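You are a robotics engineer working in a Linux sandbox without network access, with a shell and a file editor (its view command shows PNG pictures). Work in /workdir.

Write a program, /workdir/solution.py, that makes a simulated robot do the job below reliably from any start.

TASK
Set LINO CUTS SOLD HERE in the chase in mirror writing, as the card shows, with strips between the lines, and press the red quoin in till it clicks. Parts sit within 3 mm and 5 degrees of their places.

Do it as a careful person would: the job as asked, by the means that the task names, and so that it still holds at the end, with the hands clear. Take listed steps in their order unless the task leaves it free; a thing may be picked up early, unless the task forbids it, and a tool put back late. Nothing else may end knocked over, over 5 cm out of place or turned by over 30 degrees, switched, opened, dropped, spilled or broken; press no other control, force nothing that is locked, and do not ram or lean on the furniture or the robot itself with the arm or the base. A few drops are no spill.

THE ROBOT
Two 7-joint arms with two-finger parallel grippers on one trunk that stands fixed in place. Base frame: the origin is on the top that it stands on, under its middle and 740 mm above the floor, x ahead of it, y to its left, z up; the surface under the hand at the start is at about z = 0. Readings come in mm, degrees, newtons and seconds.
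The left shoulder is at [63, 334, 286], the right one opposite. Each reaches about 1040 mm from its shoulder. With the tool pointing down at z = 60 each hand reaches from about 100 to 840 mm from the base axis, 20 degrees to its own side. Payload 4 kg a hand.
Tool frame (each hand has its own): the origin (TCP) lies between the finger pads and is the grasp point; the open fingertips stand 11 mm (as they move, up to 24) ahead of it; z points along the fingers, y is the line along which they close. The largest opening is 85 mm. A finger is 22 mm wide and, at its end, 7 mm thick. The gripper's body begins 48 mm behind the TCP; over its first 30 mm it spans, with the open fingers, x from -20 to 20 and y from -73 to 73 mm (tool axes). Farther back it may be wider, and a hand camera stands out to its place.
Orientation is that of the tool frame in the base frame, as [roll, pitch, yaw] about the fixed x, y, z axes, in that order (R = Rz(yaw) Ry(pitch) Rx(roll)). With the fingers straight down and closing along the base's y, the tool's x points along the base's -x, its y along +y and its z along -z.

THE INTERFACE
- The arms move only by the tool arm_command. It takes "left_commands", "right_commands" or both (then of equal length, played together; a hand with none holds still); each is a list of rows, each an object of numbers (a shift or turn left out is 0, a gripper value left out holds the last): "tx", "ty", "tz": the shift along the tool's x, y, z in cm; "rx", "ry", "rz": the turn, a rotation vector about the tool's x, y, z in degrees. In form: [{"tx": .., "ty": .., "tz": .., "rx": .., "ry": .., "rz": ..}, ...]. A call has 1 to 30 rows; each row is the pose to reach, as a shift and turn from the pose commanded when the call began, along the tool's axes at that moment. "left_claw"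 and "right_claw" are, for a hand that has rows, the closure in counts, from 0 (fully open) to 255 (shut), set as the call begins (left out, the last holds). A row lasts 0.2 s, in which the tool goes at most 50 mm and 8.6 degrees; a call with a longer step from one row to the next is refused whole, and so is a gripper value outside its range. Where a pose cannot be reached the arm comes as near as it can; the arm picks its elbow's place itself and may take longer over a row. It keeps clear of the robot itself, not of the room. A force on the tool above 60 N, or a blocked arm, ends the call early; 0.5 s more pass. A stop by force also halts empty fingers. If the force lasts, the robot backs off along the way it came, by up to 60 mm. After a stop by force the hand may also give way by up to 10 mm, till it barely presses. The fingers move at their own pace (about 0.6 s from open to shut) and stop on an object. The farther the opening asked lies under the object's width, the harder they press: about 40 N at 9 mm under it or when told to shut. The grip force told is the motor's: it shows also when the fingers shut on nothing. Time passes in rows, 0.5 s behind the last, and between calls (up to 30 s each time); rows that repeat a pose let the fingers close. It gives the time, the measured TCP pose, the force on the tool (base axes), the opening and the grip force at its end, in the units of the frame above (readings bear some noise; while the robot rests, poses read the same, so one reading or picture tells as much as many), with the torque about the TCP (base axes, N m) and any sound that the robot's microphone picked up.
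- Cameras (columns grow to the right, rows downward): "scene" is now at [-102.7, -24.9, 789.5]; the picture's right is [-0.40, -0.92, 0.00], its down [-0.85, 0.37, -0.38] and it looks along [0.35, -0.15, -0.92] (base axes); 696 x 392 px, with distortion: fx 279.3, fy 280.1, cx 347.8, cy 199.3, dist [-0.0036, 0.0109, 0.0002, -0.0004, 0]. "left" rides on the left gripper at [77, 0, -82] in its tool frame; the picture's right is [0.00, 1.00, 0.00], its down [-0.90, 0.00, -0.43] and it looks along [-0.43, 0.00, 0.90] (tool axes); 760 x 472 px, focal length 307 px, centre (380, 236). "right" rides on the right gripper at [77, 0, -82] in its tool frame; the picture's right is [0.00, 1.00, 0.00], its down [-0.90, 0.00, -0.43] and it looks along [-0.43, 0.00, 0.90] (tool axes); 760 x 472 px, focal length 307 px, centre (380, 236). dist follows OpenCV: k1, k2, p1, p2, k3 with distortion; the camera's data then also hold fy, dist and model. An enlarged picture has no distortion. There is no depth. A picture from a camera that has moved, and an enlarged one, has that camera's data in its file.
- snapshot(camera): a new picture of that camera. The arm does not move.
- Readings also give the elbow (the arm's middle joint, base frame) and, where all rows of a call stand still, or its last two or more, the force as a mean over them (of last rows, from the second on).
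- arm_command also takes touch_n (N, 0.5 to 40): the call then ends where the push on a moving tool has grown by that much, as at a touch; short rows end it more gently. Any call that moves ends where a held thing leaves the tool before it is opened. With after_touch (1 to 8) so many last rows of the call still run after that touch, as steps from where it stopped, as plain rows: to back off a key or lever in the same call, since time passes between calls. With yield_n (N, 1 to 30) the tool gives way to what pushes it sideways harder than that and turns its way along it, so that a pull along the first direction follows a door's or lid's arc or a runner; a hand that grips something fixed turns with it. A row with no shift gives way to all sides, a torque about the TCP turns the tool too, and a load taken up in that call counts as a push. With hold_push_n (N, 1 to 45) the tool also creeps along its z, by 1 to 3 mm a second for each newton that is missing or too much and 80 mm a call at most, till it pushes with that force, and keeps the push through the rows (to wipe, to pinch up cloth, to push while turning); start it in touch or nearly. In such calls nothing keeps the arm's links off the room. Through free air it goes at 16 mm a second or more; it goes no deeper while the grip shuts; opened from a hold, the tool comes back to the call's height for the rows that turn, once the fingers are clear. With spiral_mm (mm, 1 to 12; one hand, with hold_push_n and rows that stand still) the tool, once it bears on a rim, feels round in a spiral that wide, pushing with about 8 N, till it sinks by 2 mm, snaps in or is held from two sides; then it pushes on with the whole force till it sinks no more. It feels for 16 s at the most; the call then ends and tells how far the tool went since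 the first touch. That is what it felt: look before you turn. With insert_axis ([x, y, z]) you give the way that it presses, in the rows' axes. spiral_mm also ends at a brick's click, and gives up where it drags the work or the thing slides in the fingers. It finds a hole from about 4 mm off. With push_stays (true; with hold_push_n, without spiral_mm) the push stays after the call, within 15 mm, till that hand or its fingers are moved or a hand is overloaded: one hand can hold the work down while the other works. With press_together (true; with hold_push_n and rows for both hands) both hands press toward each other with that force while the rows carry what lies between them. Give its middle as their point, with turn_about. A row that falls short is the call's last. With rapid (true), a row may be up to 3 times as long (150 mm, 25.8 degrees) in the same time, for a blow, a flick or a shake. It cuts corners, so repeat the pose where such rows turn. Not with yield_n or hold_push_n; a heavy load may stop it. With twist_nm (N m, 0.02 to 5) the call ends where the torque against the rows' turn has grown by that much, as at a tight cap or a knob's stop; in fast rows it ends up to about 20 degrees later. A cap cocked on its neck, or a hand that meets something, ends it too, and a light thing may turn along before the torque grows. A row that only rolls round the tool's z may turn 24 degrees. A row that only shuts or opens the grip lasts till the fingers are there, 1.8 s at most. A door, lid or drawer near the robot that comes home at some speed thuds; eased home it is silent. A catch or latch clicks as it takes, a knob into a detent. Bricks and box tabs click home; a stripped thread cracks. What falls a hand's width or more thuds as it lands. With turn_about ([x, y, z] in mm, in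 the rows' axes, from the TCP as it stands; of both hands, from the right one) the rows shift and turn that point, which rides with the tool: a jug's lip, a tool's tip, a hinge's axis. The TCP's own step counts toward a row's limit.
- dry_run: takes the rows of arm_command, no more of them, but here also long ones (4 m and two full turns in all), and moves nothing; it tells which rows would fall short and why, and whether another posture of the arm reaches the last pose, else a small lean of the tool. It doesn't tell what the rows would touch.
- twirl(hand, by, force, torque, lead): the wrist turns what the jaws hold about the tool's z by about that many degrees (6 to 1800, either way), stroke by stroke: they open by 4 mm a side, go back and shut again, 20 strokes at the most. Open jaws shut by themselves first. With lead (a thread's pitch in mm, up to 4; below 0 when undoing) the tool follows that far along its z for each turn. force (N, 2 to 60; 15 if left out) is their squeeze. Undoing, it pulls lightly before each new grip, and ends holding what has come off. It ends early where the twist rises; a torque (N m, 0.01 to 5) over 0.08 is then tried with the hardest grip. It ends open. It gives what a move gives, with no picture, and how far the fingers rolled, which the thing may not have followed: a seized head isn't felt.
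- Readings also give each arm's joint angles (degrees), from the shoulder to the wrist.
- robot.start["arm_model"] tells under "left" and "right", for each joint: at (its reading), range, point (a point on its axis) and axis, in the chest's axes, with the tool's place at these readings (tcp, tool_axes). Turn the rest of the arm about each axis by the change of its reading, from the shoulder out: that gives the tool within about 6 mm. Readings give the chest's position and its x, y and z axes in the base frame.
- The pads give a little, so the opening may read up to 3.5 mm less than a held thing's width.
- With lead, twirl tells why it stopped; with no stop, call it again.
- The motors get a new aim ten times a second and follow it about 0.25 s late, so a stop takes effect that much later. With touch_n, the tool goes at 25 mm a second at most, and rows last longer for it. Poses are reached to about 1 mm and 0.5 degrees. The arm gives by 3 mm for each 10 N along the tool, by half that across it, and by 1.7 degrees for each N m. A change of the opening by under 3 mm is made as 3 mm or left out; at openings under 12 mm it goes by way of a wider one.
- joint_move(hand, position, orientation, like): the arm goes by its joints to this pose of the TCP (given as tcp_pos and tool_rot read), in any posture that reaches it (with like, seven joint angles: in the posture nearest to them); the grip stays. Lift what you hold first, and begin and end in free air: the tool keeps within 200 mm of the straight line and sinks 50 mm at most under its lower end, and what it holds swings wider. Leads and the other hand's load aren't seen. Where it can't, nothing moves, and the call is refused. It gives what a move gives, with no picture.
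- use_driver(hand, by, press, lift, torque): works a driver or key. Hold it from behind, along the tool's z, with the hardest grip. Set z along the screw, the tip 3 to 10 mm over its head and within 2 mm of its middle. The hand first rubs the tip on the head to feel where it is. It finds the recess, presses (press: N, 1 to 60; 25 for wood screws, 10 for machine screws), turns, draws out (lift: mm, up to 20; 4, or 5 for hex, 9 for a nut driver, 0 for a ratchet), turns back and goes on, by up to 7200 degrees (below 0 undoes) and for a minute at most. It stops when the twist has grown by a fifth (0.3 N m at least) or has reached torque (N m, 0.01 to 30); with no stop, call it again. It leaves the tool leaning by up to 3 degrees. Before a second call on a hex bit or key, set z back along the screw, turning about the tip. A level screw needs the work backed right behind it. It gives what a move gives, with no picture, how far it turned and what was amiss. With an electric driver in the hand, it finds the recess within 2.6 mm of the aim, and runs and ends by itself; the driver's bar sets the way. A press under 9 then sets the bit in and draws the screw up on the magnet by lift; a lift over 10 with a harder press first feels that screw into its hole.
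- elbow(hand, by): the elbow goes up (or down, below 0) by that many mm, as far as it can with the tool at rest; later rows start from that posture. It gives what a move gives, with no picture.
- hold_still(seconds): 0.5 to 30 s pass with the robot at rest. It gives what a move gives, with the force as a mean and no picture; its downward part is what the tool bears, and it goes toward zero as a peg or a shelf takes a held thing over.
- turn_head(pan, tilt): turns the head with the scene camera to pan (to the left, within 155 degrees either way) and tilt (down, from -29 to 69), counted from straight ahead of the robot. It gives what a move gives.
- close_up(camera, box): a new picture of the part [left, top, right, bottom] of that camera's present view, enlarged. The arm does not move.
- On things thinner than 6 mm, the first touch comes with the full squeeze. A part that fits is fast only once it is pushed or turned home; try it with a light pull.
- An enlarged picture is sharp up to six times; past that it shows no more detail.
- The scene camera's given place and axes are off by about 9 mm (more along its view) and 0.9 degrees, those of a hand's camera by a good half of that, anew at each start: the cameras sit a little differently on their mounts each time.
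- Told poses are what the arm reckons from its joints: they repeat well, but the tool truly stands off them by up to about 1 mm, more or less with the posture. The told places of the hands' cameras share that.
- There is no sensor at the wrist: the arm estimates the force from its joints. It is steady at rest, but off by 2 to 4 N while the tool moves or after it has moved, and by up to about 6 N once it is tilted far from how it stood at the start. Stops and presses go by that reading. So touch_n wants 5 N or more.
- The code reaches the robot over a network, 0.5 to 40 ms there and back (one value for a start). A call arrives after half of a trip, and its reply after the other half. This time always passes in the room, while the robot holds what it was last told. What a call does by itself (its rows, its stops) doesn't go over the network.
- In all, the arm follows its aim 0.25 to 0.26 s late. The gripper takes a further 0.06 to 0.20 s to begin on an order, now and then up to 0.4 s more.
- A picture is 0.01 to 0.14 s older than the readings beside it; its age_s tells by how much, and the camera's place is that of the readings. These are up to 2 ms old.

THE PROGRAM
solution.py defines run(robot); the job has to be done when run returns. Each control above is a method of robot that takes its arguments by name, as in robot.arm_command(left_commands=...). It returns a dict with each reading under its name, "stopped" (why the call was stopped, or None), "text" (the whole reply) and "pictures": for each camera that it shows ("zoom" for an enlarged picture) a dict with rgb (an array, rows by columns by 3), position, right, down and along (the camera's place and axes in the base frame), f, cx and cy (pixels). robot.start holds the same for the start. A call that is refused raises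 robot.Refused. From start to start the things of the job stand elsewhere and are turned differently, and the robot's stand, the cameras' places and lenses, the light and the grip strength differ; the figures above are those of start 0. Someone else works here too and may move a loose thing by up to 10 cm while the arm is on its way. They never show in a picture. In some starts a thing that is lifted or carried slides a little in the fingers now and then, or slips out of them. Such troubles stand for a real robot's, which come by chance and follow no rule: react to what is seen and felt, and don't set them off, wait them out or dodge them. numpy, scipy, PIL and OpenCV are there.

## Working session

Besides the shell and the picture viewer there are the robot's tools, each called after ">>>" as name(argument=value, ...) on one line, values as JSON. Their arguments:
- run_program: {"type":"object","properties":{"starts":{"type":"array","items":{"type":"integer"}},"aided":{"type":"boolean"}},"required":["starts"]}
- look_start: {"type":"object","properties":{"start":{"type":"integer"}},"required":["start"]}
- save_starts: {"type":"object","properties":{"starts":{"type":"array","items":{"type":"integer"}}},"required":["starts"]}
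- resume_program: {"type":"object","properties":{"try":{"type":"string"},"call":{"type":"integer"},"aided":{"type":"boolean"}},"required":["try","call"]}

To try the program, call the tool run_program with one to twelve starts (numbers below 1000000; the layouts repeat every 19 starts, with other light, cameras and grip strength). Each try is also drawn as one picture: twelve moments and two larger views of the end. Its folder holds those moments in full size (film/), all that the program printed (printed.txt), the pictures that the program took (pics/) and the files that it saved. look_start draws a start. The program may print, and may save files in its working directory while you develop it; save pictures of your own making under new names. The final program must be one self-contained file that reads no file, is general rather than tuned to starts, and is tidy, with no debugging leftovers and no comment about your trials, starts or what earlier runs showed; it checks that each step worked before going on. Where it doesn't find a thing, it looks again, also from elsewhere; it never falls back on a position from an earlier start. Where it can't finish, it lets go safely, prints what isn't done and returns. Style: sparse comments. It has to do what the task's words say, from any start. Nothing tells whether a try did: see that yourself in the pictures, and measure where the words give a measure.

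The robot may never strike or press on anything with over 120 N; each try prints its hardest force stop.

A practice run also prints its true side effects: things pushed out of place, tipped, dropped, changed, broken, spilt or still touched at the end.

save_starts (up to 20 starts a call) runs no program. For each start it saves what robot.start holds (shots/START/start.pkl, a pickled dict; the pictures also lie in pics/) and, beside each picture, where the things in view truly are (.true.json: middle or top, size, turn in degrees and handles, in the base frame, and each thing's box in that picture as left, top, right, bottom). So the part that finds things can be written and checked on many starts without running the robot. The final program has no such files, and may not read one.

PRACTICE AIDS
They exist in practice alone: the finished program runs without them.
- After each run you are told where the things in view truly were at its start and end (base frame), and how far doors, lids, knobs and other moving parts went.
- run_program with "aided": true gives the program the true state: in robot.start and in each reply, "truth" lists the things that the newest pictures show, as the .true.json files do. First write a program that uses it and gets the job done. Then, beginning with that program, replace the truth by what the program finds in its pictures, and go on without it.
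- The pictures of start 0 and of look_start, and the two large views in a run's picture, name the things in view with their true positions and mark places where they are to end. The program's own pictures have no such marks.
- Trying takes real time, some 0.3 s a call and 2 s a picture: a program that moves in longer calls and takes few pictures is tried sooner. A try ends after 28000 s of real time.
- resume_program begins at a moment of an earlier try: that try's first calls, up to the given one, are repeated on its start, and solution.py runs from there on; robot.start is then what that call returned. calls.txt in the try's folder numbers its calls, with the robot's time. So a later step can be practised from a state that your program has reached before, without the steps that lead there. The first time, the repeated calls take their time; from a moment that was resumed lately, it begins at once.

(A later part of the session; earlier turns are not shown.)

View /workdir/pics/e044.png

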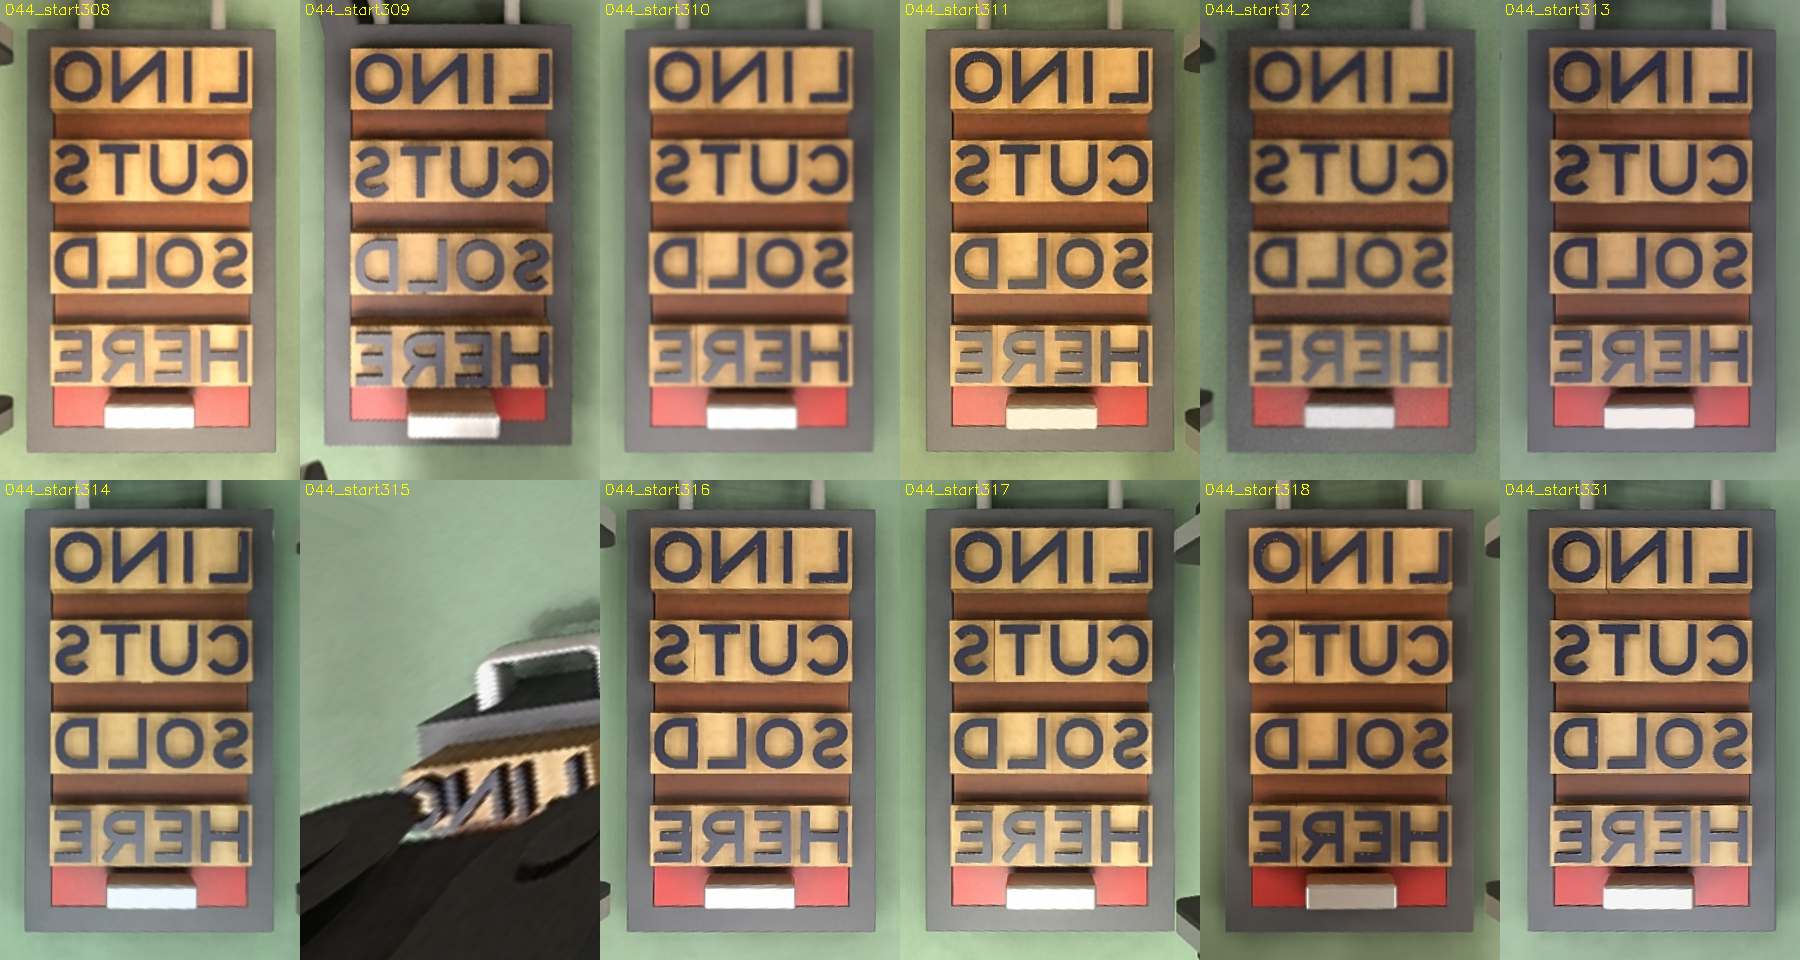

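View /workdir/pics/a.png

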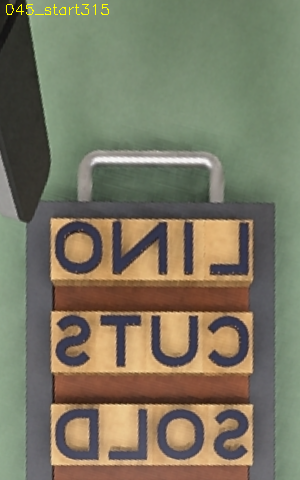

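>>> run_program(starts=[340,341,342,343,344,345,346,347,348,349,350,351])

```text
start 340: the program ran to its end; ended at 1061 s after 625 calls; force stops 0; side effects: none; picture: runs/046_start340/film.png
truly, at the start (base frame, mm): type chase middle [500.0, 16.0, 9.0], turned 0.0 degrees; letter l block middle [734.0, 116.0, 12.0], turned 24.0 degrees; letter i block middle [816.0, -103.0, 12.0], turned 167.0 degrees; letter n block middle [237.0, 188.0, 12.0], turned -61.0 degrees; letter o block middle [628.0, -135.0, 12.0], turned -157.0 degrees; spacing strip middle [363.0, 97.0, 6.0], turned 10.0 degrees; letter c block middle [322.0, -243.0, 12.0], turned 109.0 degrees; letter u block middle [156.0, -78.0, 12.0], turned -80.0 degrees; letter t block middle [933.0, -63.0, 12.0], turned 95.0 degrees; letter s block middle [252.0, 111.0, 12.0], turned 151.0 degrees; spacing strip middle [246.0, -26.0, 6.0], turned -69.0 degrees; letter s block middle [507.0, -204.0, 12.0], turned 21.0 degrees; letter o block middle [681.0, -36.0, 12.0], turned -80.0 degrees; letter l block middle [344.0, -160.0, 12.0], turned 47.0 degrees; letter d block middle [747.0, -63.0, 12.0], turned -102.0 degrees; spacing strip middle [630.0, 59.0, 6.0], turned -31.0 degrees
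truly, at the end (base frame, mm): type chase middle [500.0, -41.0, 9.0], turned 0.0 degrees; letter l block middle [489.0, -69.0, 18.0], turned 0.0 degrees; letter i block middle [518.0, 23.0, 18.0], turned 0.0 degrees; letter n block middle [494.0, 23.0, 18.0], turned -180.0 degrees; letter o block middle [464.0, 23.0, 18.0], turned -180.0 degrees; spacing strip middle [500.0, 0.0, 12.0], turned 0.0 degrees; letter c block middle [538.0, -23.0, 18.0], turned 0.0 degrees; letter u block middle [511.0, -23.0, 18.0], turned 0.0 degrees; letter t block middle [485.0, -23.0, 18.0], turned 0.0 degrees; letter s block middle [461.0, -23.0, 18.0], turned 0.0 degrees; spacing strip middle [500.0, -46.0, 12.0], turned -180.0 degrees; letter s block middle [540.0, -69.0, 18.0], turned 0.0 degrees; letter o block middle [515.0, -69.0, 18.0], turned -180.0 degrees; letter l block middle [538.0, 23.0, 18.0], turned 0.0 degrees; letter d block middle [463.0, -69.0, 18.0], turned 0.0 degrees; spacing strip middle [501.0, -92.0, 12.0], turned -180.0 degrees
Trying again: the chase was moved while it was measured.
Done: the lines are set and the quoin has clicked in.
calls 625, 1167 s

start 341: the program ran to its end; ended at 1934 s after 1202 calls; force stops 0; side effects: none; picture: runs/046_start341/film.png
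truly, at the start (base frame, mm): type chase middle [300.0, -41.0, 9.0], turned -54.0 degrees; letter l block middle [304.0, -367.0, 12.0], turned 47.0 degrees; letter i block middle [508.0, -238.0, 12.0], turned 117.0 degrees; letter n block middle [108.0, -170.0, 12.0], turned -142.0 degrees; letter o block middle [392.0, -455.0, 12.0], turned 97.0 degrees; spacing strip middle [223.0, 95.0, 6.0], turned -45.0 degrees; letter c block middle [80.0, -44.0, 12.0], turned -56.0 degrees; letter u block middle [180.0, 51.0, 12.0], turned -132.0 degrees; letter t block middle [483.0, -78.0, 12.0], turned 82.0 degrees; letter s block middle [107.0, 91.0, 12.0], turned -49.0 degrees; spacing strip middle [179.0, 214.0, 6.0], turned -134.0 degrees; letter s block middle [14.0, 113.0, 12.0], turned -101.0 degrees; letter o block middle [607.0, -175.0, 12.0], turned 57.0 degrees; letter l block middle [342.0, -234.0, 12.0], turned -28.0 degrees; letter d block middle [354.0, -298.0, 12.0], turned 136.0 degrees; spacing strip middle [464.0, -156.0, 6.0], turned -39.0 degrees
truly, at the end (base frame, mm): type chase middle [300.0, -41.0, 9.0], turned -54.0 degrees; letter l block middle [271.0, -47.0, 18.0], turned -54.0 degrees; letter i block middle [363.0, -18.0, 18.0], turned -54.0 degrees; letter n block middle [349.0, 1.0, 18.0], turned 126.0 degrees; letter o block middle [286.0, -68.0, 18.0], turned -54.0 degrees; spacing strip middle [297.0, -44.0, 12.0], turned 126.0 degrees; letter c block middle [337.0, -61.0, 18.0], turned -54.0 degrees; letter u block middle [322.0, -39.0, 18.0], turned -54.0 degrees; letter t block middle [306.0, -18.0, 18.0], turned -54.0 degrees; letter s block middle [301.0, -89.0, 18.0], turned 126.0 degrees; spacing strip middle [259.0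, -71.0, 12.0], turned 126.0 degrees; letter s block middle [292.0, 2.0, 18.0], turned 126.0 degrees; letter o block middle [332.0, 26.0, 18.0], turned -54.0 degrees; letter l block middle [375.0, -34.0, 18.0], turned -54.0 degrees; letter d block middle [256.0, -27.0, 18.0], turned -54.0 degrees; spacing strip middle [334.0, -17.0, 12.0], turned 126.0 degrees
Trying again: the fingers did not close squarely on the L.
Trying again: the T slipped out of the fingers.
Trying again: the S slipped out of the fingers.
Trying again: the L slipped out of the fingers.
Trying again: the R slipped out of the fingers.
Done: the lines are set and the quoin has clicked in.
calls 1202, 1849 s

start 342: the program ran to its end; ended at 954 s after 524 calls; force stops 0; side effects: none; picture: runs/046_start342/film.png
truly, at the start (base frame, mm): type chase middle [247.0, -77.0, 9.0], turned -95.0 degrees; letter l block middle [176.0, -346.0, 12.0], turned -63.0 degrees; letter i block middle [137.0, -196.0, 12.0], turned 11.0 degrees; letter n block middle [124.0, 182.0, 12.0], turned -32.0 degrees; letter o block middle [290.0, -315.0, 12.0], turned -100.0 degrees; spacing strip middle [322.0, 67.0, 6.0], turned 34.0 degrees; letter c block middle [187.0, 132.0, 12.0], turned -141.0 degrees; letter u block middle [247.0, 195.0, 12.0], turned 163.0 degrees; letter t block middle [353.0, -313.0, 12.0], turned -9.0 degrees; letter s block middle [300.0, 253.0, 12.0], turned -160.0 degrees; spacing strip middle [381.0, 151.0, 6.0], turned -170.0 degrees; letter s block middle [178.0, 75.0, 12.0], turned -136.0 degrees; letter o block middle [488.0, -319.0, 12.0], turned 8.0 degrees; letter l block middle [243.0, -437.0, 12.0], turned 101.0 degrees; letter d block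 middle [314.0, -370.0, 12.0], turned -176.0 degrees; spacing strip middle [391.0, -228.0, 6.0], turned -62.0 degrees
truly, at the end (base frame, mm): type chase middle [247.0, -77.0, 9.0], turned -95.0 degrees; letter l block middle [308.0, -121.0, 18.0], turned -95.0 degrees; letter i block middle [309.0, -101.0, 18.0], turned -95.0 degrees; letter n block middle [311.0, -77.0, 18.0], turned 85.0 degrees; letter o block middle [314.0, -47.0, 18.0], turned 85.0 degrees; spacing strip middle [242.0, -77.0, 12.0], turned -95.0 degrees; letter c block middle [262.0, -116.0, 18.0], turned -95.0 degrees; letter u block middle [264.0, -90.0, 18.0], turned -95.0 degrees; letter t block middle [266.0, -63.0, 18.0], turned -95.0 degrees; letter s block middle [216.0, -113.0, 18.0], turned 85.0 degrees; spacing strip middle [196.0, -73.0, 12.0], turned 85.0 degrees; letter s block middle [268.0, -40.0, 18.0], turned 85.0 degrees; letter o block middle [218.0, -88.0, 18.0], turned -95.0 degrees; letter l block middle [220.0, -63.0, 18.0], turned -95.0 degrees; letter d block middle [222.0, -38.0, 18.0], turned -95.0 degrees; spacing strip middle [288.0, -81.0, 12.0], turned -95.0 degrees
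Done: the lines are set and the quoin has clicked in.
calls 524, 1112 s

start 343: the program ran to its end; ended at 1134 s after 619 calls; force stops 0; side effects: none; picture: runs/046_start343/film.png
truly, at the start (base frame, mm): type chase middle [323.0, 96.0, 9.0], turned 91.0 degrees; letter l block middle [227.0, 324.0, 12.0], turned 35.0 degrees; letter i block middle [433.0, -51.0, 12.0], turned -5.0 degrees; letter n block middle [425.0, 336.0, 12.0], turned 13.0 degrees; letter o block middle [212.0, -244.0, 12.0], turned 71.0 degrees; spacing strip middle [347.0, 273.0, 6.0], turned -112.0 degrees; letter c block middle [65.0, 203.0, 12.0], turned 103.0 degrees; letter u block middle [425.0, 419.0, 12.0], turned 140.0 degrees; letter t block middle [160.0, 127.0, 12.0], turned -85.0 degrees; letter s block middle [148.0, 226.0, 12.0], turned 73.0 degrees; spacing strip middle [355.0, 432.0, 6.0], turned -75.0 degrees; letter s block middle [197.0, -3.0, 12.0], turned -165.0 degrees; letter o block middle [145.0, -20.0, 12.0], turned -158.0 degrees; letter l block middle [458.0, -120.0, 12.0], turned -24.0 degrees; letter d block middle [435.0, -210.0, 12.0], turned -37.0 degrees; spacing strip middle [335.0, -63.0, 6.0], turned -100.0 degrees
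truly, at the end (base frame, mm): type chase middle [323.0, 96.0, 9.0], turned 91.0 degrees; letter l block middle [258.0, 133.0, 18.0], turned 91.0 degrees; letter i block middle [258.0, 113.0, 18.0], turned -89.0 degrees; letter n block middle [258.0, 89.0, 18.0], turned 91.0 degrees; letter o block middle [259.0, 59.0, 18.0], turned 91.0 degrees; spacing strip middle [327.0, 96.0, 12.0], turned -89.0 degrees; letter c block middle [304.0, 133.0, 18.0], turned 91.0 degrees; letter u block middle [304.0, 107.0, 18.0], turned 91.0 degrees; letter t block middle [305.0, 80.0, 18.0], turned 91.0 degrees; letter s block middle [350.0, 136.0, 18.0], turned 91.0 degrees; spacing strip middle [373.0, 97.0, 12.0], turned -89.0 degrees; letter s block middle [305.0, 57.0, 18.0], turned 91.0 degrees; letter o block middle [350.0, 111.0, 18.0], turned -89.0 degrees; letter l block middle [351.0, 85.0, 18.0], turned 91.0 degrees; letter d block middle [351.0, 59.0, 18.0], turned 91.0 degrees; spacing strip middle [281.0, 95.0, 12.0], turned -89.0 degrees
Trying again: the O slipped out of the fingers.
Trying again: the O slipped out of the fingers.
Trying again: the L slipped out of the fingers.
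Done: the lines are set and the quoin has clicked in.
calls 619, 1168 s

start 344: the program ran to its end; ended at 1175 s after 714 calls; force stops 0; side effects: none; picture: runs/046_start344/film.png
truly, at the start (base frame, mm): type chase middle [507.0, 3.0, 9.0], turned -1.0 degrees; letter l block middle [632.0, 167.0, 12.0], turned 145.0 degrees; letter i block middle [713.0, -114.0, 12.0], turned -79.0 degrees; letter n block middle [344.0, -52.0, 12.0], turned -114.0 degrees; letter o block middle [734.0, -189.0, 12.0], turned 120.0 degrees; spacing strip middle [367.0, 68.0, 6.0], turned 11.0 degrees; letter c block middle [371.0, 144.0, 12.0], turned 125.0 degrees; letter u block middle [366.0, 9.0, 12.0], turned 147.0 degrees; letter t block middle [662.0, -155.0, 12.0], turned -171.0 degrees; letter s block middle [270.0, -6.0, 12.0], turned 120.0 degrees; spacing strip middle [156.0, 107.0, 6.0], turned 136.0 degrees; letter s block middle [238.0, -74.0, 12.0], turned -12.0 degrees; letter o block middle [892.0, 85.0, 12.0], turned 157.0 degrees; letter l block middle [788.0, 1.0, 12.0], turned 15.0 degrees; letter d block middle [644.0, 24.0, 12.0], turned 34.0 degrees; spacing strip middle [647.0, 91.0, 6.0], turned 19.0 degrees
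truly, at the end (base frame, mm): type chase middle [507.0, 3.0, 9.0], turned -1.0 degrees; letter l block middle [547.0, 66.0, 18.0], turned -1.0 degrees; letter i block middle [527.0, 67.0, 18.0], turned 179.0 degrees; letter n block middle [503.0, 67.0, 18.0], turned 179.0 degrees; letter o block middle [473.0, 68.0, 18.0], turned -1.0 degrees; spacing strip middle [508.0, 44.0, 12.0], turned -1.0 degrees; letter c block middle [545.0, 20.0, 18.0], turned -1.0 degrees; letter u block middle [519.0, 21.0, 18.0], turned -1.0 degrees; letter t block middle [492.0, 21.0, 18.0], turned -1.0 degrees; letter s block middle [469.0, 22.0, 18.0], turned 179.0 degrees; spacing strip middle [507.0, -2.0, 12.0], turned -1.0 degrees; letter s block middle [546.0, -26.0, 18.0], turned 179.0 degrees; letter o block middle [521.0, -25.0, 18.0], turned -1.0 degrees; letter l block middle [495.0, -25.0, 18.0], turned -1.0 degrees; letter d block middle [470.0, -24.0, 18.0], turned -1.0 degrees; spacing strip middle [506.0, -48.0, 12.0], turned -1.0 degrees
Done: the lines are set and the quoin has clicked in.
calls 714, 1203 s

start 345: the program ran to its end; ended at 1327 s after 694 calls; force stops 0; side effects: none; picture: runs/046_start345/film.png
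truly, at the start (base frame, mm): type chase middle [329.0, -248.0, 9.0], turned -90.0 degrees; letter n block middle [147.0, -66.0, 12.0], turned 152.0 degrees; letter o block middle [435.0, -381.0, 12.0], turned -89.0 degrees; spacing strip middle [421.0, -92.0, 6.0], turned 97.0 degrees; letter c block middle [331.0, -117.0, 12.0], turned 22.0 degrees; letter u block middle [176.0, 75.0, 12.0], turned -164.0 degrees; letter t block middle [88.0, -618.0, 12.0], turned 79.0 degrees; letter s block middle [186.0, 6.0, 12.0], turned -165.0 degrees; spacing strip middle [376.0, 38.0, 6.0], turned -120.0 degrees; letter s block middle [113.0, -178.0, 12.0], turned -134.0 degrees; letter o block middle [244.0, -430.0, 12.0], turned -86.0 degrees; letter l block middle [105.0, -568.0, 12.0], turned -13.0 degrees; letter d block middle [347.0, -506.0, 12.0], turned -78.0 degrees; spacing strip middle [288.0, -353.0, 6.0], turned -163.0 degrees; letter h block middle [149.0, -283.0, 12.0], turned -88.0 degrees; letter r block middle [252.0, -82.0, 12.0], turned -61.0 degrees
truly, at the end (base frame, mm): type chase middle [329.0, -248.0, 9.0], turned -90.0 degrees; letter l block middle [301.0, -236.0, 18.0], turned -90.0 degrees; letter i block middle [394.0, -266.0, 18.0], turned 90.0 degrees; letter n block middle [393.0, -242.0, 18.0], turned -90.0 degrees; letter o block middle [393.0, -212.0, 18.0], turned 90.0 degrees; spacing strip middle [278.0, -248.0, 12.0], turned -90.0 degrees; letter c block middle [348.0, -286.0, 18.0], turned -90.0 degrees; letter u block middle [347.0, -259.0, 18.0], turned -90.0 degrees; letter t block middle [347.0, -232.0, 18.0], turned -90.0 degrees; letter s block middle [347.0, -209.0, 18.0], turned -90.0 degrees; spacing strip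 middle [370.0, -248.0, 12.0], turned 90.0 degrees; letter s block middle [302.0, -287.0, 18.0], turned 90.0 degrees; letter o block middle [302.0, -262.0, 18.0], turned 90.0 degrees; letter l block middle [394.0, -286.0, 18.0], turned -90.0 degrees; letter d block middle [301.0, -211.0, 18.0], turned -90.0 degrees; spacing strip middle [324.0, -248.0, 12.0], turned 90.0 degrees
Done: the lines are set and the quoin has clicked in.
calls 694, 1397 s

start 346: the program ran to its end; ended at 1117 s after 598 calls; force stops 0; side effects: none; picture: runs/046_start346/film.png
truly, at the start (base frame, mm): type chase middle [281.0, -199.0, 9.0], turned -84.0 degrees; letter l block middle [275.0, -497.0, 12.0], turned -170.0 degrees; letter i block middle [236.0, -311.0, 12.0], turned -159.0 degrees; letter n block middle [195.0, -55.0, 12.0], turned 144.0 degrees; letter o block middle [412.0, -449.0, 12.0], turned -82.0 degrees; spacing strip middle [376.0, -40.0, 6.0], turned -101.0 degrees; letter c block middle [97.0, -7.0, 12.0], turned 1.0 degrees; letter u block middle [285.0, -82.0, 12.0], turned -117.0 degrees; letter t block middle [425.0, -314.0, 12.0], turned 56.0 degrees; letter s block middle [272.0, 120.0, 12.0], turned 13.0 degrees; spacing strip middle [351.0, 142.0, 6.0], turned -76.0 degrees; letter s block middle [150.0, 171.0, 12.0], turned 81.0 degrees; letter o block middle [380.0, -525.0, 12.0], turned 176.0 degrees; letter l block middle [265.0, -574.0, 12.0], turned 140.0 degrees; letter d block middle [288.0, -341.0, 12.0], turned -129.0 degrees; spacing strip middle [344.0, -344.0, 6.0], turned -81.0 degrees
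truly, at the end (base frame, mm): type chase middle [281.0, -199.0, 9.0], turned -84.0 degrees; letter l block middle [252.0, -190.0, 18.0], turned -84.0 degrees; letter i block middle [347.0, -211.0, 18.0], turned -84.0 degrees; letter n block middle [344.0, -187.0, 18.0], turned -84.0 degrees; letter o block middle [255.0, -216.0, 18.0], turned 96.0 degrees; spacing strip middle [322.0, -195.0, 12.0], turned 96.0 degrees; letter c block middle [303.0, -235.0, 18.0], turned -84.0 degrees; letter u block middle [300.0, -209.0, 18.0], turned -84.0 degrees; letter t block middle [298.0, -182.0, 18.0], turned -84.0 degrees; letter s block middle [295.0, -159.0, 18.0], turned -84.0 degrees; spacing strip middle [276.0, -200.0, 12.0], turned 96.0 degrees; letter s block middle [257.0, -241.0, 18.0], turned -84.0 degrees; letter o block middle [342.0, -157.0, 18.0], turned -84.0 degrees; letter l block middle [349.0, -231.0, 18.0], turned -84.0 degrees; letter d block middle [250.0, -165.0, 18.0], turned -84.0 degrees; spacing strip middle [231.0, -204.0, 12.0], turned 96.0 degrees
Done: the lines are set and the quoin has clicked in.
calls 598, 1144 s

start 347: the program ran to its end; ended at 1254 s after 657 calls; force stops 0; side effects: none; picture: runs/046_start347/film.png
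truly, at the start (base frame, mm): type chase middle [326.0, -312.0, 9.0], turned -94.0 degrees; letter l block middle [245.0, -458.0, 12.0], turned 52.0 degrees; letter n block middle [257.0, -3.0, 12.0], turned 76.0 degrees; letter o block middle [448.0, -457.0, 12.0], turned -44.0 degrees; spacing strip middle [411.0, -139.0, 6.0], turned 52.0 degrees; letter c block middle [115.0, -32.0, 12.0], turned -60.0 degrees; letter u block middle [251.0, -176.0, 12.0], turned 84.0 degrees; letter t block middle [226.0, -700.0, 12.0], turned -144.0 degrees; letter s block middle [241.0, 69.0, 12.0], turned -89.0 degrees; spacing strip middle [399.0, 43.0, 6.0], turned 132.0 degrees; letter s block middle [347.0, -40.0, 12.0], turned 68.0 degrees; letter o block middle [439.0, -513.0, 12.0], turned 58.0 degrees; letter l block middle [466.0, -587.0, 12.0], turned 79.0 degrees; spacing strip middle [379.0, -451.0, 6.0], turned -85.0 degrees; letter h block middle [315.0, -427.0, 12.0], turned 3.0 degrees; letter e block middle [356.0, -680.0, 12.0], turned 130.0 degrees
truly, at the end (base frame, mm): type chase middle [326.0, -313.0, 9.0], turned -94.0 degrees; letter l block middle [299.0, -299.0, 18.0], turned -94.0 degrees; letter i block middle [389.0, -335.0, 18.0], turned -94.0 degrees; letter n block middle [391.0, -311.0, 18.0], turned -94.0 degrees; letter o block middle [298.0, -325.0, 18.0], turned 86.0 degrees; spacing strip middle [322.0, -313.0, 12.0], turned 86.0 degrees; letter c block middle [342.0, -352.0, 18.0], turned -94.0 degrees; letter u block middle [344.0, -325.0, 18.0], turned -94.0 degrees; letter t block middle [346.0, -299.0, 18.0], turned -94.0 degrees; letter s block middle [296.0, -350.0, 18.0], turned 86.0 degrees; spacing strip middle [368.0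, -316.0, 12.0], turned -94.0 degrees; letter s block middle [347.0, -274.0, 18.0], turned -94.0 degrees; letter o block middle [393.0, -281.0, 18.0], turned -94.0 degrees; letter l block middle [388.0, -355.0, 18.0], turned -94.0 degrees; letter d block middle [301.0, -274.0, 18.0], turned -94.0 degrees; spacing strip middle [276.0, -310.0, 12.0], turned 86.0 degrees
Done: the lines are set and the quoin has clicked in.
calls 657, 1301 s

start 348: the program ran to its end; ended at 1327 s after 689 calls; force stops 0; side effects: none; picture: runs/046_start348/film.png
truly, at the start (base frame, mm): type chase middle [326.0, 126.0, 9.0], turned -80.0 degrees; letter l block middle [199.0, -295.0, 12.0], turned 135.0 degrees; letter i block middle [146.0, -92.0, 12.0], turned -107.0 degrees; letter n block middle [381.0, 481.0, 12.0], turned 161.0 degrees; letter o block middle [297.0, -207.0, 12.0], turned 112.0 degrees; spacing strip middle [392.0, 270.0, 6.0], turned -150.0 degrees; letter c block middle [277.0, 374.0, 12.0], turned -151.0 degrees; letter u block middle [424.0, 365.0, 12.0], turned 12.0 degrees; letter t block middle [134.0, -15.0, 12.0], turned -172.0 degrees; letter s block middle [496.0, 450.0, 12.0], turned 18.0 degrees; spacing strip middle [372.0, 379.0, 6.0], turned -81.0 degrees; letter s block middle [197.0, 299.0, 12.0], turned -95.0 degrees; letter o block middle [372.0, -298.0, 12.0], turned 4.0 degrees; letter l block middle [429.0, -142.0, 12.0], turned -169.0 degrees; letter d block middle [270.0, -136.0, 12.0], turned -37.0 degrees; spacing strip middle [284.0, -43.0, 6.0], turned -17.0 degrees
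truly, at the end (base frame, mm): type chase middle [327.0, 126.0, 9.0], turned -80.0 degrees; letter l block middle [297.0, 132.0, 18.0], turned -80.0 degrees; letter i block middle [393.0, 118.0, 18.0], turned -80.0 degrees; letter n block middle [389.0, 142.0, 18.0], turned -80.0 degrees; letter o block middle [384.0, 172.0, 18.0], turned -80.0 degrees; spacing strip middle [322.0, 125.0, 12.0], turned 100.0 degrees; letter c block middle [351.0, 92.0, 18.0], turned -80.0 degrees; letter u block middle [346.0, 118.0, 18.0], turned -80.0 degrees; letter t block middle [342.0, 144.0, 18.0], turned -80.0 degrees; letter s block middle [338.0, 167.0, 18.0], turned 100.0 degrees; spacing strip middle [277.0, 117.0, 12.0], turned 100.0 degrees; letter s block middle [306.0, 82.0, 18.0], turned -80.0 degrees; letter o block middle [302.0, 107.0, 18.0], turned -80.0 degrees; letter l block middle [396.0, 99.0, 18.0], turned -80.0 degrees; letter d block middle [293.0, 157.0, 18.0], turned -80.0 degrees; spacing strip middle [367.0, 132.0, 12.0], turned 100.0 degrees
Trying again: the L slipped out of the fingers.
Trying again: the L slipped out of the fingers.
Trying again: the E slipped out of the fingers.
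Trying again: the E slipped out of the fingers.
Done: the lines are set and the quoin has clicked in.
calls 689, 1312 s

start 349: the program ran to its end; ended at 1013 s after 570 calls; force stops 0; side effects: none; picture: runs/046_start349/film.png
truly, at the start (base frame, mm): type chase middle [253.0, 98.0, 9.0], turned -78.0 degrees; letter l block middle [238.0, -163.0, 12.0], turned -136.0 degrees; letter i block middle [424.0, -273.0, 12.0], turned 108.0 degrees; letter n block middle [324.0, 426.0, 12.0], turned 88.0 degrees; letter o block middle [180.0, -72.0, 12.0], turned -166.0 degrees; spacing strip middle [433.0, 179.0, 6.0], turned -99.0 degrees; letter c block middle [459.0, 272.0, 12.0], turned -162.0 degrees; letter u block middle [169.0, 296.0, 12.0], turned -116.0 degrees; letter t block middle [380.0, -166.0, 12.0], turned 132.0 degrees; letter s block middle [285.0, 247.0, 12.0], turned -130.0 degrees; spacing strip middle [382.0, 413.0, 6.0], turned -71.0 degrees; letter s block middle [225.0, 342.0, 12.0], turned -12.0 degrees; letter o block middle [53.0, -167.0, 12.0], turned 123.0 degrees; letter l block middle [351.0, 260.0, 12.0], turned -104.0 degrees; letter d block middle [116.0, -101.0, 12.0], turned -128.0 degrees; spacing strip middle [428.0, 0.0, 6.0], turned -92.0 degrees
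truly, at the end (base frame, mm): type chase middle [253.0, 98.0, 9.0], turned -78.0 degrees; letter l block middle [223.0, 104.0, 18.0], turned -78.0 degrees; letter i block middle [320.0, 94.0, 18.0], turned -78.0 degrees; letter n block middle [315.0, 117.0, 18.0], turned -78.0 degrees; letter o block middle [308.0, 147.0, 18.0], turned 102.0 degrees; spacing strip middle [248.0, 97.0, 12.0], turned -78.0 degrees; letter c block middle [279.0, 65.0, 18.0], turned -78.0 degrees; letter u block middle [273.0, 91.0, 18.0], turned -78.0 degrees; letter t block middle [268.0, 117.0, 18.0], turned -78.0 degrees; letter s block middle [263.0, 140.0, 18.0], turned -78.0 degrees; spacing strip middle [203.0, 87.0, 12.0], turned 102.0 degrees; letter s block middle [234.0, 54.0, 18.0], turned -78.0 degrees; letter o block middle [229.0, 78.0, 18.0], turned 102.0 degrees; letter l block middle [324.0, 74.0, 18.0], turned -78.0 degrees; letter d block middle [218.0, 128.0, 18.0], turned -78.0 degrees; spacing strip middle [293.0, 107.0, 12.0], turned 102.0 degrees
Done: the lines are set and the quoin has clicked in.
calls 570, 1109 s

start 350: the program ran to its end; ended at 1273 s after 702 calls; force stops 0; side effects: none; picture: runs/046_start350/film.png
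truly, at the start (base frame, mm): type chase middle [300.0, -138.0, 9.0], turned -88.0 degrees; letter i block middle [545.0, -381.0, 12.0], turned 59.0 degrees; letter n block middle [159.0, 141.0, 12.0], turned 72.0 degrees; letter o block middle [499.0, -328.0, 12.0], turned -75.0 degrees; spacing strip middle [414.0, 2.0, 6.0], turned -94.0 degrees; letter c block middle [140.0, 41.0, 12.0], turned 157.0 degrees; letter u block middle [357.0, -13.0, 12.0], turned 77.0 degrees; letter s block middle [334.0, 277.0, 12.0], turned -144.0 degrees; spacing strip middle [409.0, 138.0, 6.0], turned -80.0 degrees; letter s block middle [200.0, -254.0, 12.0], turned 92.0 degrees; letter o block middle [75.0, -232.0, 12.0], turned 12.0 degrees; letter l block middle [443.0, -297.0, 12.0], turned 91.0 degrees; letter d block middle [368.0, -371.0, 12.0], turned 24.0 degrees; spacing strip middle [260.0, -358.0, 6.0], turned -76.0 degrees; letter h block middle [313.0, -253.0, 12.0], turned 137.0 degrees; letter e block middle [256.0, -472.0, 12.0], turned -85.0 degrees
truly, at the end (base frame, mm): type chase middle [300.0, -138.0, 9.0], turned -88.0 degrees; letter l block middle [272.0, -127.0, 18.0], turned -88.0 degrees; letter i block middle [365.0, -154.0, 18.0], turned 92.0 degrees; letter n block middle [364.0, -130.0, 18.0], turned 92.0 degrees; letter o block middle [364.0, -100.0, 18.0], turned 92.0 degrees; spacing strip middle [342.0, -137.0, 12.0], turned 92.0 degrees; letter c block middle [320.0, -175.0, 18.0], turned -88.0 degrees; letter u block middle [319.0, -149.0, 18.0], turned -88.0 degrees; letter t block middle [318.0, -122.0, 18.0], turned -88.0 degrees; letter s block middle [318.0, -99.0, 18.0], turned 92.0 degrees; spacing strip middle [296.0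, -138.0, 12.0], turned 92.0 degrees; letter s block middle [274.0, -178.0, 18.0], turned 92.0 degrees; letter o block middle [273.0, -153.0, 18.0], turned -88.0 degrees; letter l block middle [366.0, -174.0, 18.0], turned -88.0 degrees; letter d block middle [272.0, -102.0, 18.0], turned -88.0 degrees; spacing strip middle [250.0, -140.0, 12.0], turned -88.0 degrees
Done: the lines are set and the quoin has clicked in.
calls 702, 1278 s

start 351: the program ran to its end; ended at 1084 s after 640 calls; force stops 0; side effects: none; picture: runs/046_start351/film.png
truly, at the start (base frame, mm): type chase middle [496.0, 28.0, 9.0], turned 10.0 degrees; letter l block middle [569.0, -187.0, 12.0], turned 107.0 degrees; letter i block middle [715.0, 83.0, 12.0], turned -42.0 degrees; letter n block middle [326.0, -133.0, 12.0], turned -122.0 degrees; letter o block middle [917.0, 71.0, 12.0], turned -129.0 degrees; spacing strip middle [340.0, 65.0, 6.0], turned -7.0 degrees; letter c block middle [279.0, 228.0, 12.0], turned -105.0 degrees; letter u block middle [290.0, 133.0, 12.0], turned 136.0 degrees; letter t block middle [808.0, -107.0, 12.0], turned -39.0 degrees; letter s block middle [123.0, 48.0, 12.0], turned -132.0 degrees; spacing strip middle [162.0, 93.0, 6.0], turned 1.0 degrees; letter s block middle [298.0, -39.0, 12.0], turned 113.0 degrees; letter o block middle [660.0, 60.0, 12.0], turned -180.0 degrees; letter l block middle [640.0, -161.0, 12.0], turned 149.0 degrees; letter d block middle [728.0, -88.0, 12.0], turned 61.0 degrees; spacing strip middle [681.0, -11.0, 6.0], turned 34.0 degrees
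truly, at the end (base frame, mm): type chase middle [496.0, 29.0, 9.0], turned 10.0 degrees; letter l block middle [523.0, 99.0, 18.0], turned 10.0 degrees; letter i block middle [503.0, 95.0, 18.0], turned -170.0 degrees; letter n block middle [479.0, 91.0, 18.0], turned -170.0 degrees; letter o block middle [515.0, 4.0, 18.0], turned -170.0 degrees; spacing strip middle [489.0, 69.0, 12.0], turned -170.0 degrees; letter c block middle [530.0, 53.0, 18.0], turned 10.0 degrees; letter u block middle [504.0, 49.0, 18.0], turned 10.0 degrees; letter t block middle [478.0, 44.0, 18.0], turned 10.0 degrees; letter s block middle [540.0, 8.0, 18.0], turned -170.0 degrees; spacing strip middle [497.0, 24.0, 12.0], turned 10.0 degrees; letter s block middle [455.0, 40.0, 18.0], turned -170.0 degrees; letter o block middle [449.0, 86.0, 18.0], turned -170.0 degrees; letter l block middle [490.0, -1.0, 18.0], turned 10.0 degrees; letter d block middle [465.0, -5.0, 18.0], turned 10.0 degrees; spacing strip middle [505.0, -21.0, 12.0], turned 10.0 degrees
Done: the lines are set and the quoin has clicked in.
calls 640, 1133 s
```

```bash
cd /workdir; cat dev/ends.py; python3 dev/ends.py 046; ls pics | head -50
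```

```text
# last hand view of each try, rectified over the chase
exec(open('/workdir/dev/lib.py').read())
import re
ims=[]
for run in sorted(sum([glob.glob(f'/workdir/runs/{a}*') for a in sys.argv[1:]],[])):
    s=int(run.split('start')[1])%19; ch=[x for k,x in truth(s) if k=='chase'][0]@frame(y=-16.3)
    files=sorted([f for f in glob.glob(f'{run}/pics/*.png') if 'zoom' not in f and 'scene' not in f],key=lambda f:int(f.split('/')[-1].split('_')[0]))
    p=loadpic(files[-1]); v=View(p,np.zeros(6),np.ones(3,np.float32)); c,sh=v.fit(chase_edges(-60),ch,(15,9,5,3,1.5),(50,50,5,1,1,30))
    x,y=np.meshgrid(np.arange(-75,75,.5),np.arange(120,-120,-.5))
    im=sample(v.rgb,v.project(apply(c,np.dstack([x,y,0*x+26])))).astype(np.uint8)[:,:,::-1].copy()
    cv2.putText(im,run.split('/')[-1],(4,14),0,0.5,(0,255,255),1); ims.append(im)
montage(ims,min(6,len(ims)))
a.png
b.png
c.png
d.png
e044.png
m0.png
m12.png
m18.png
m6.png
```

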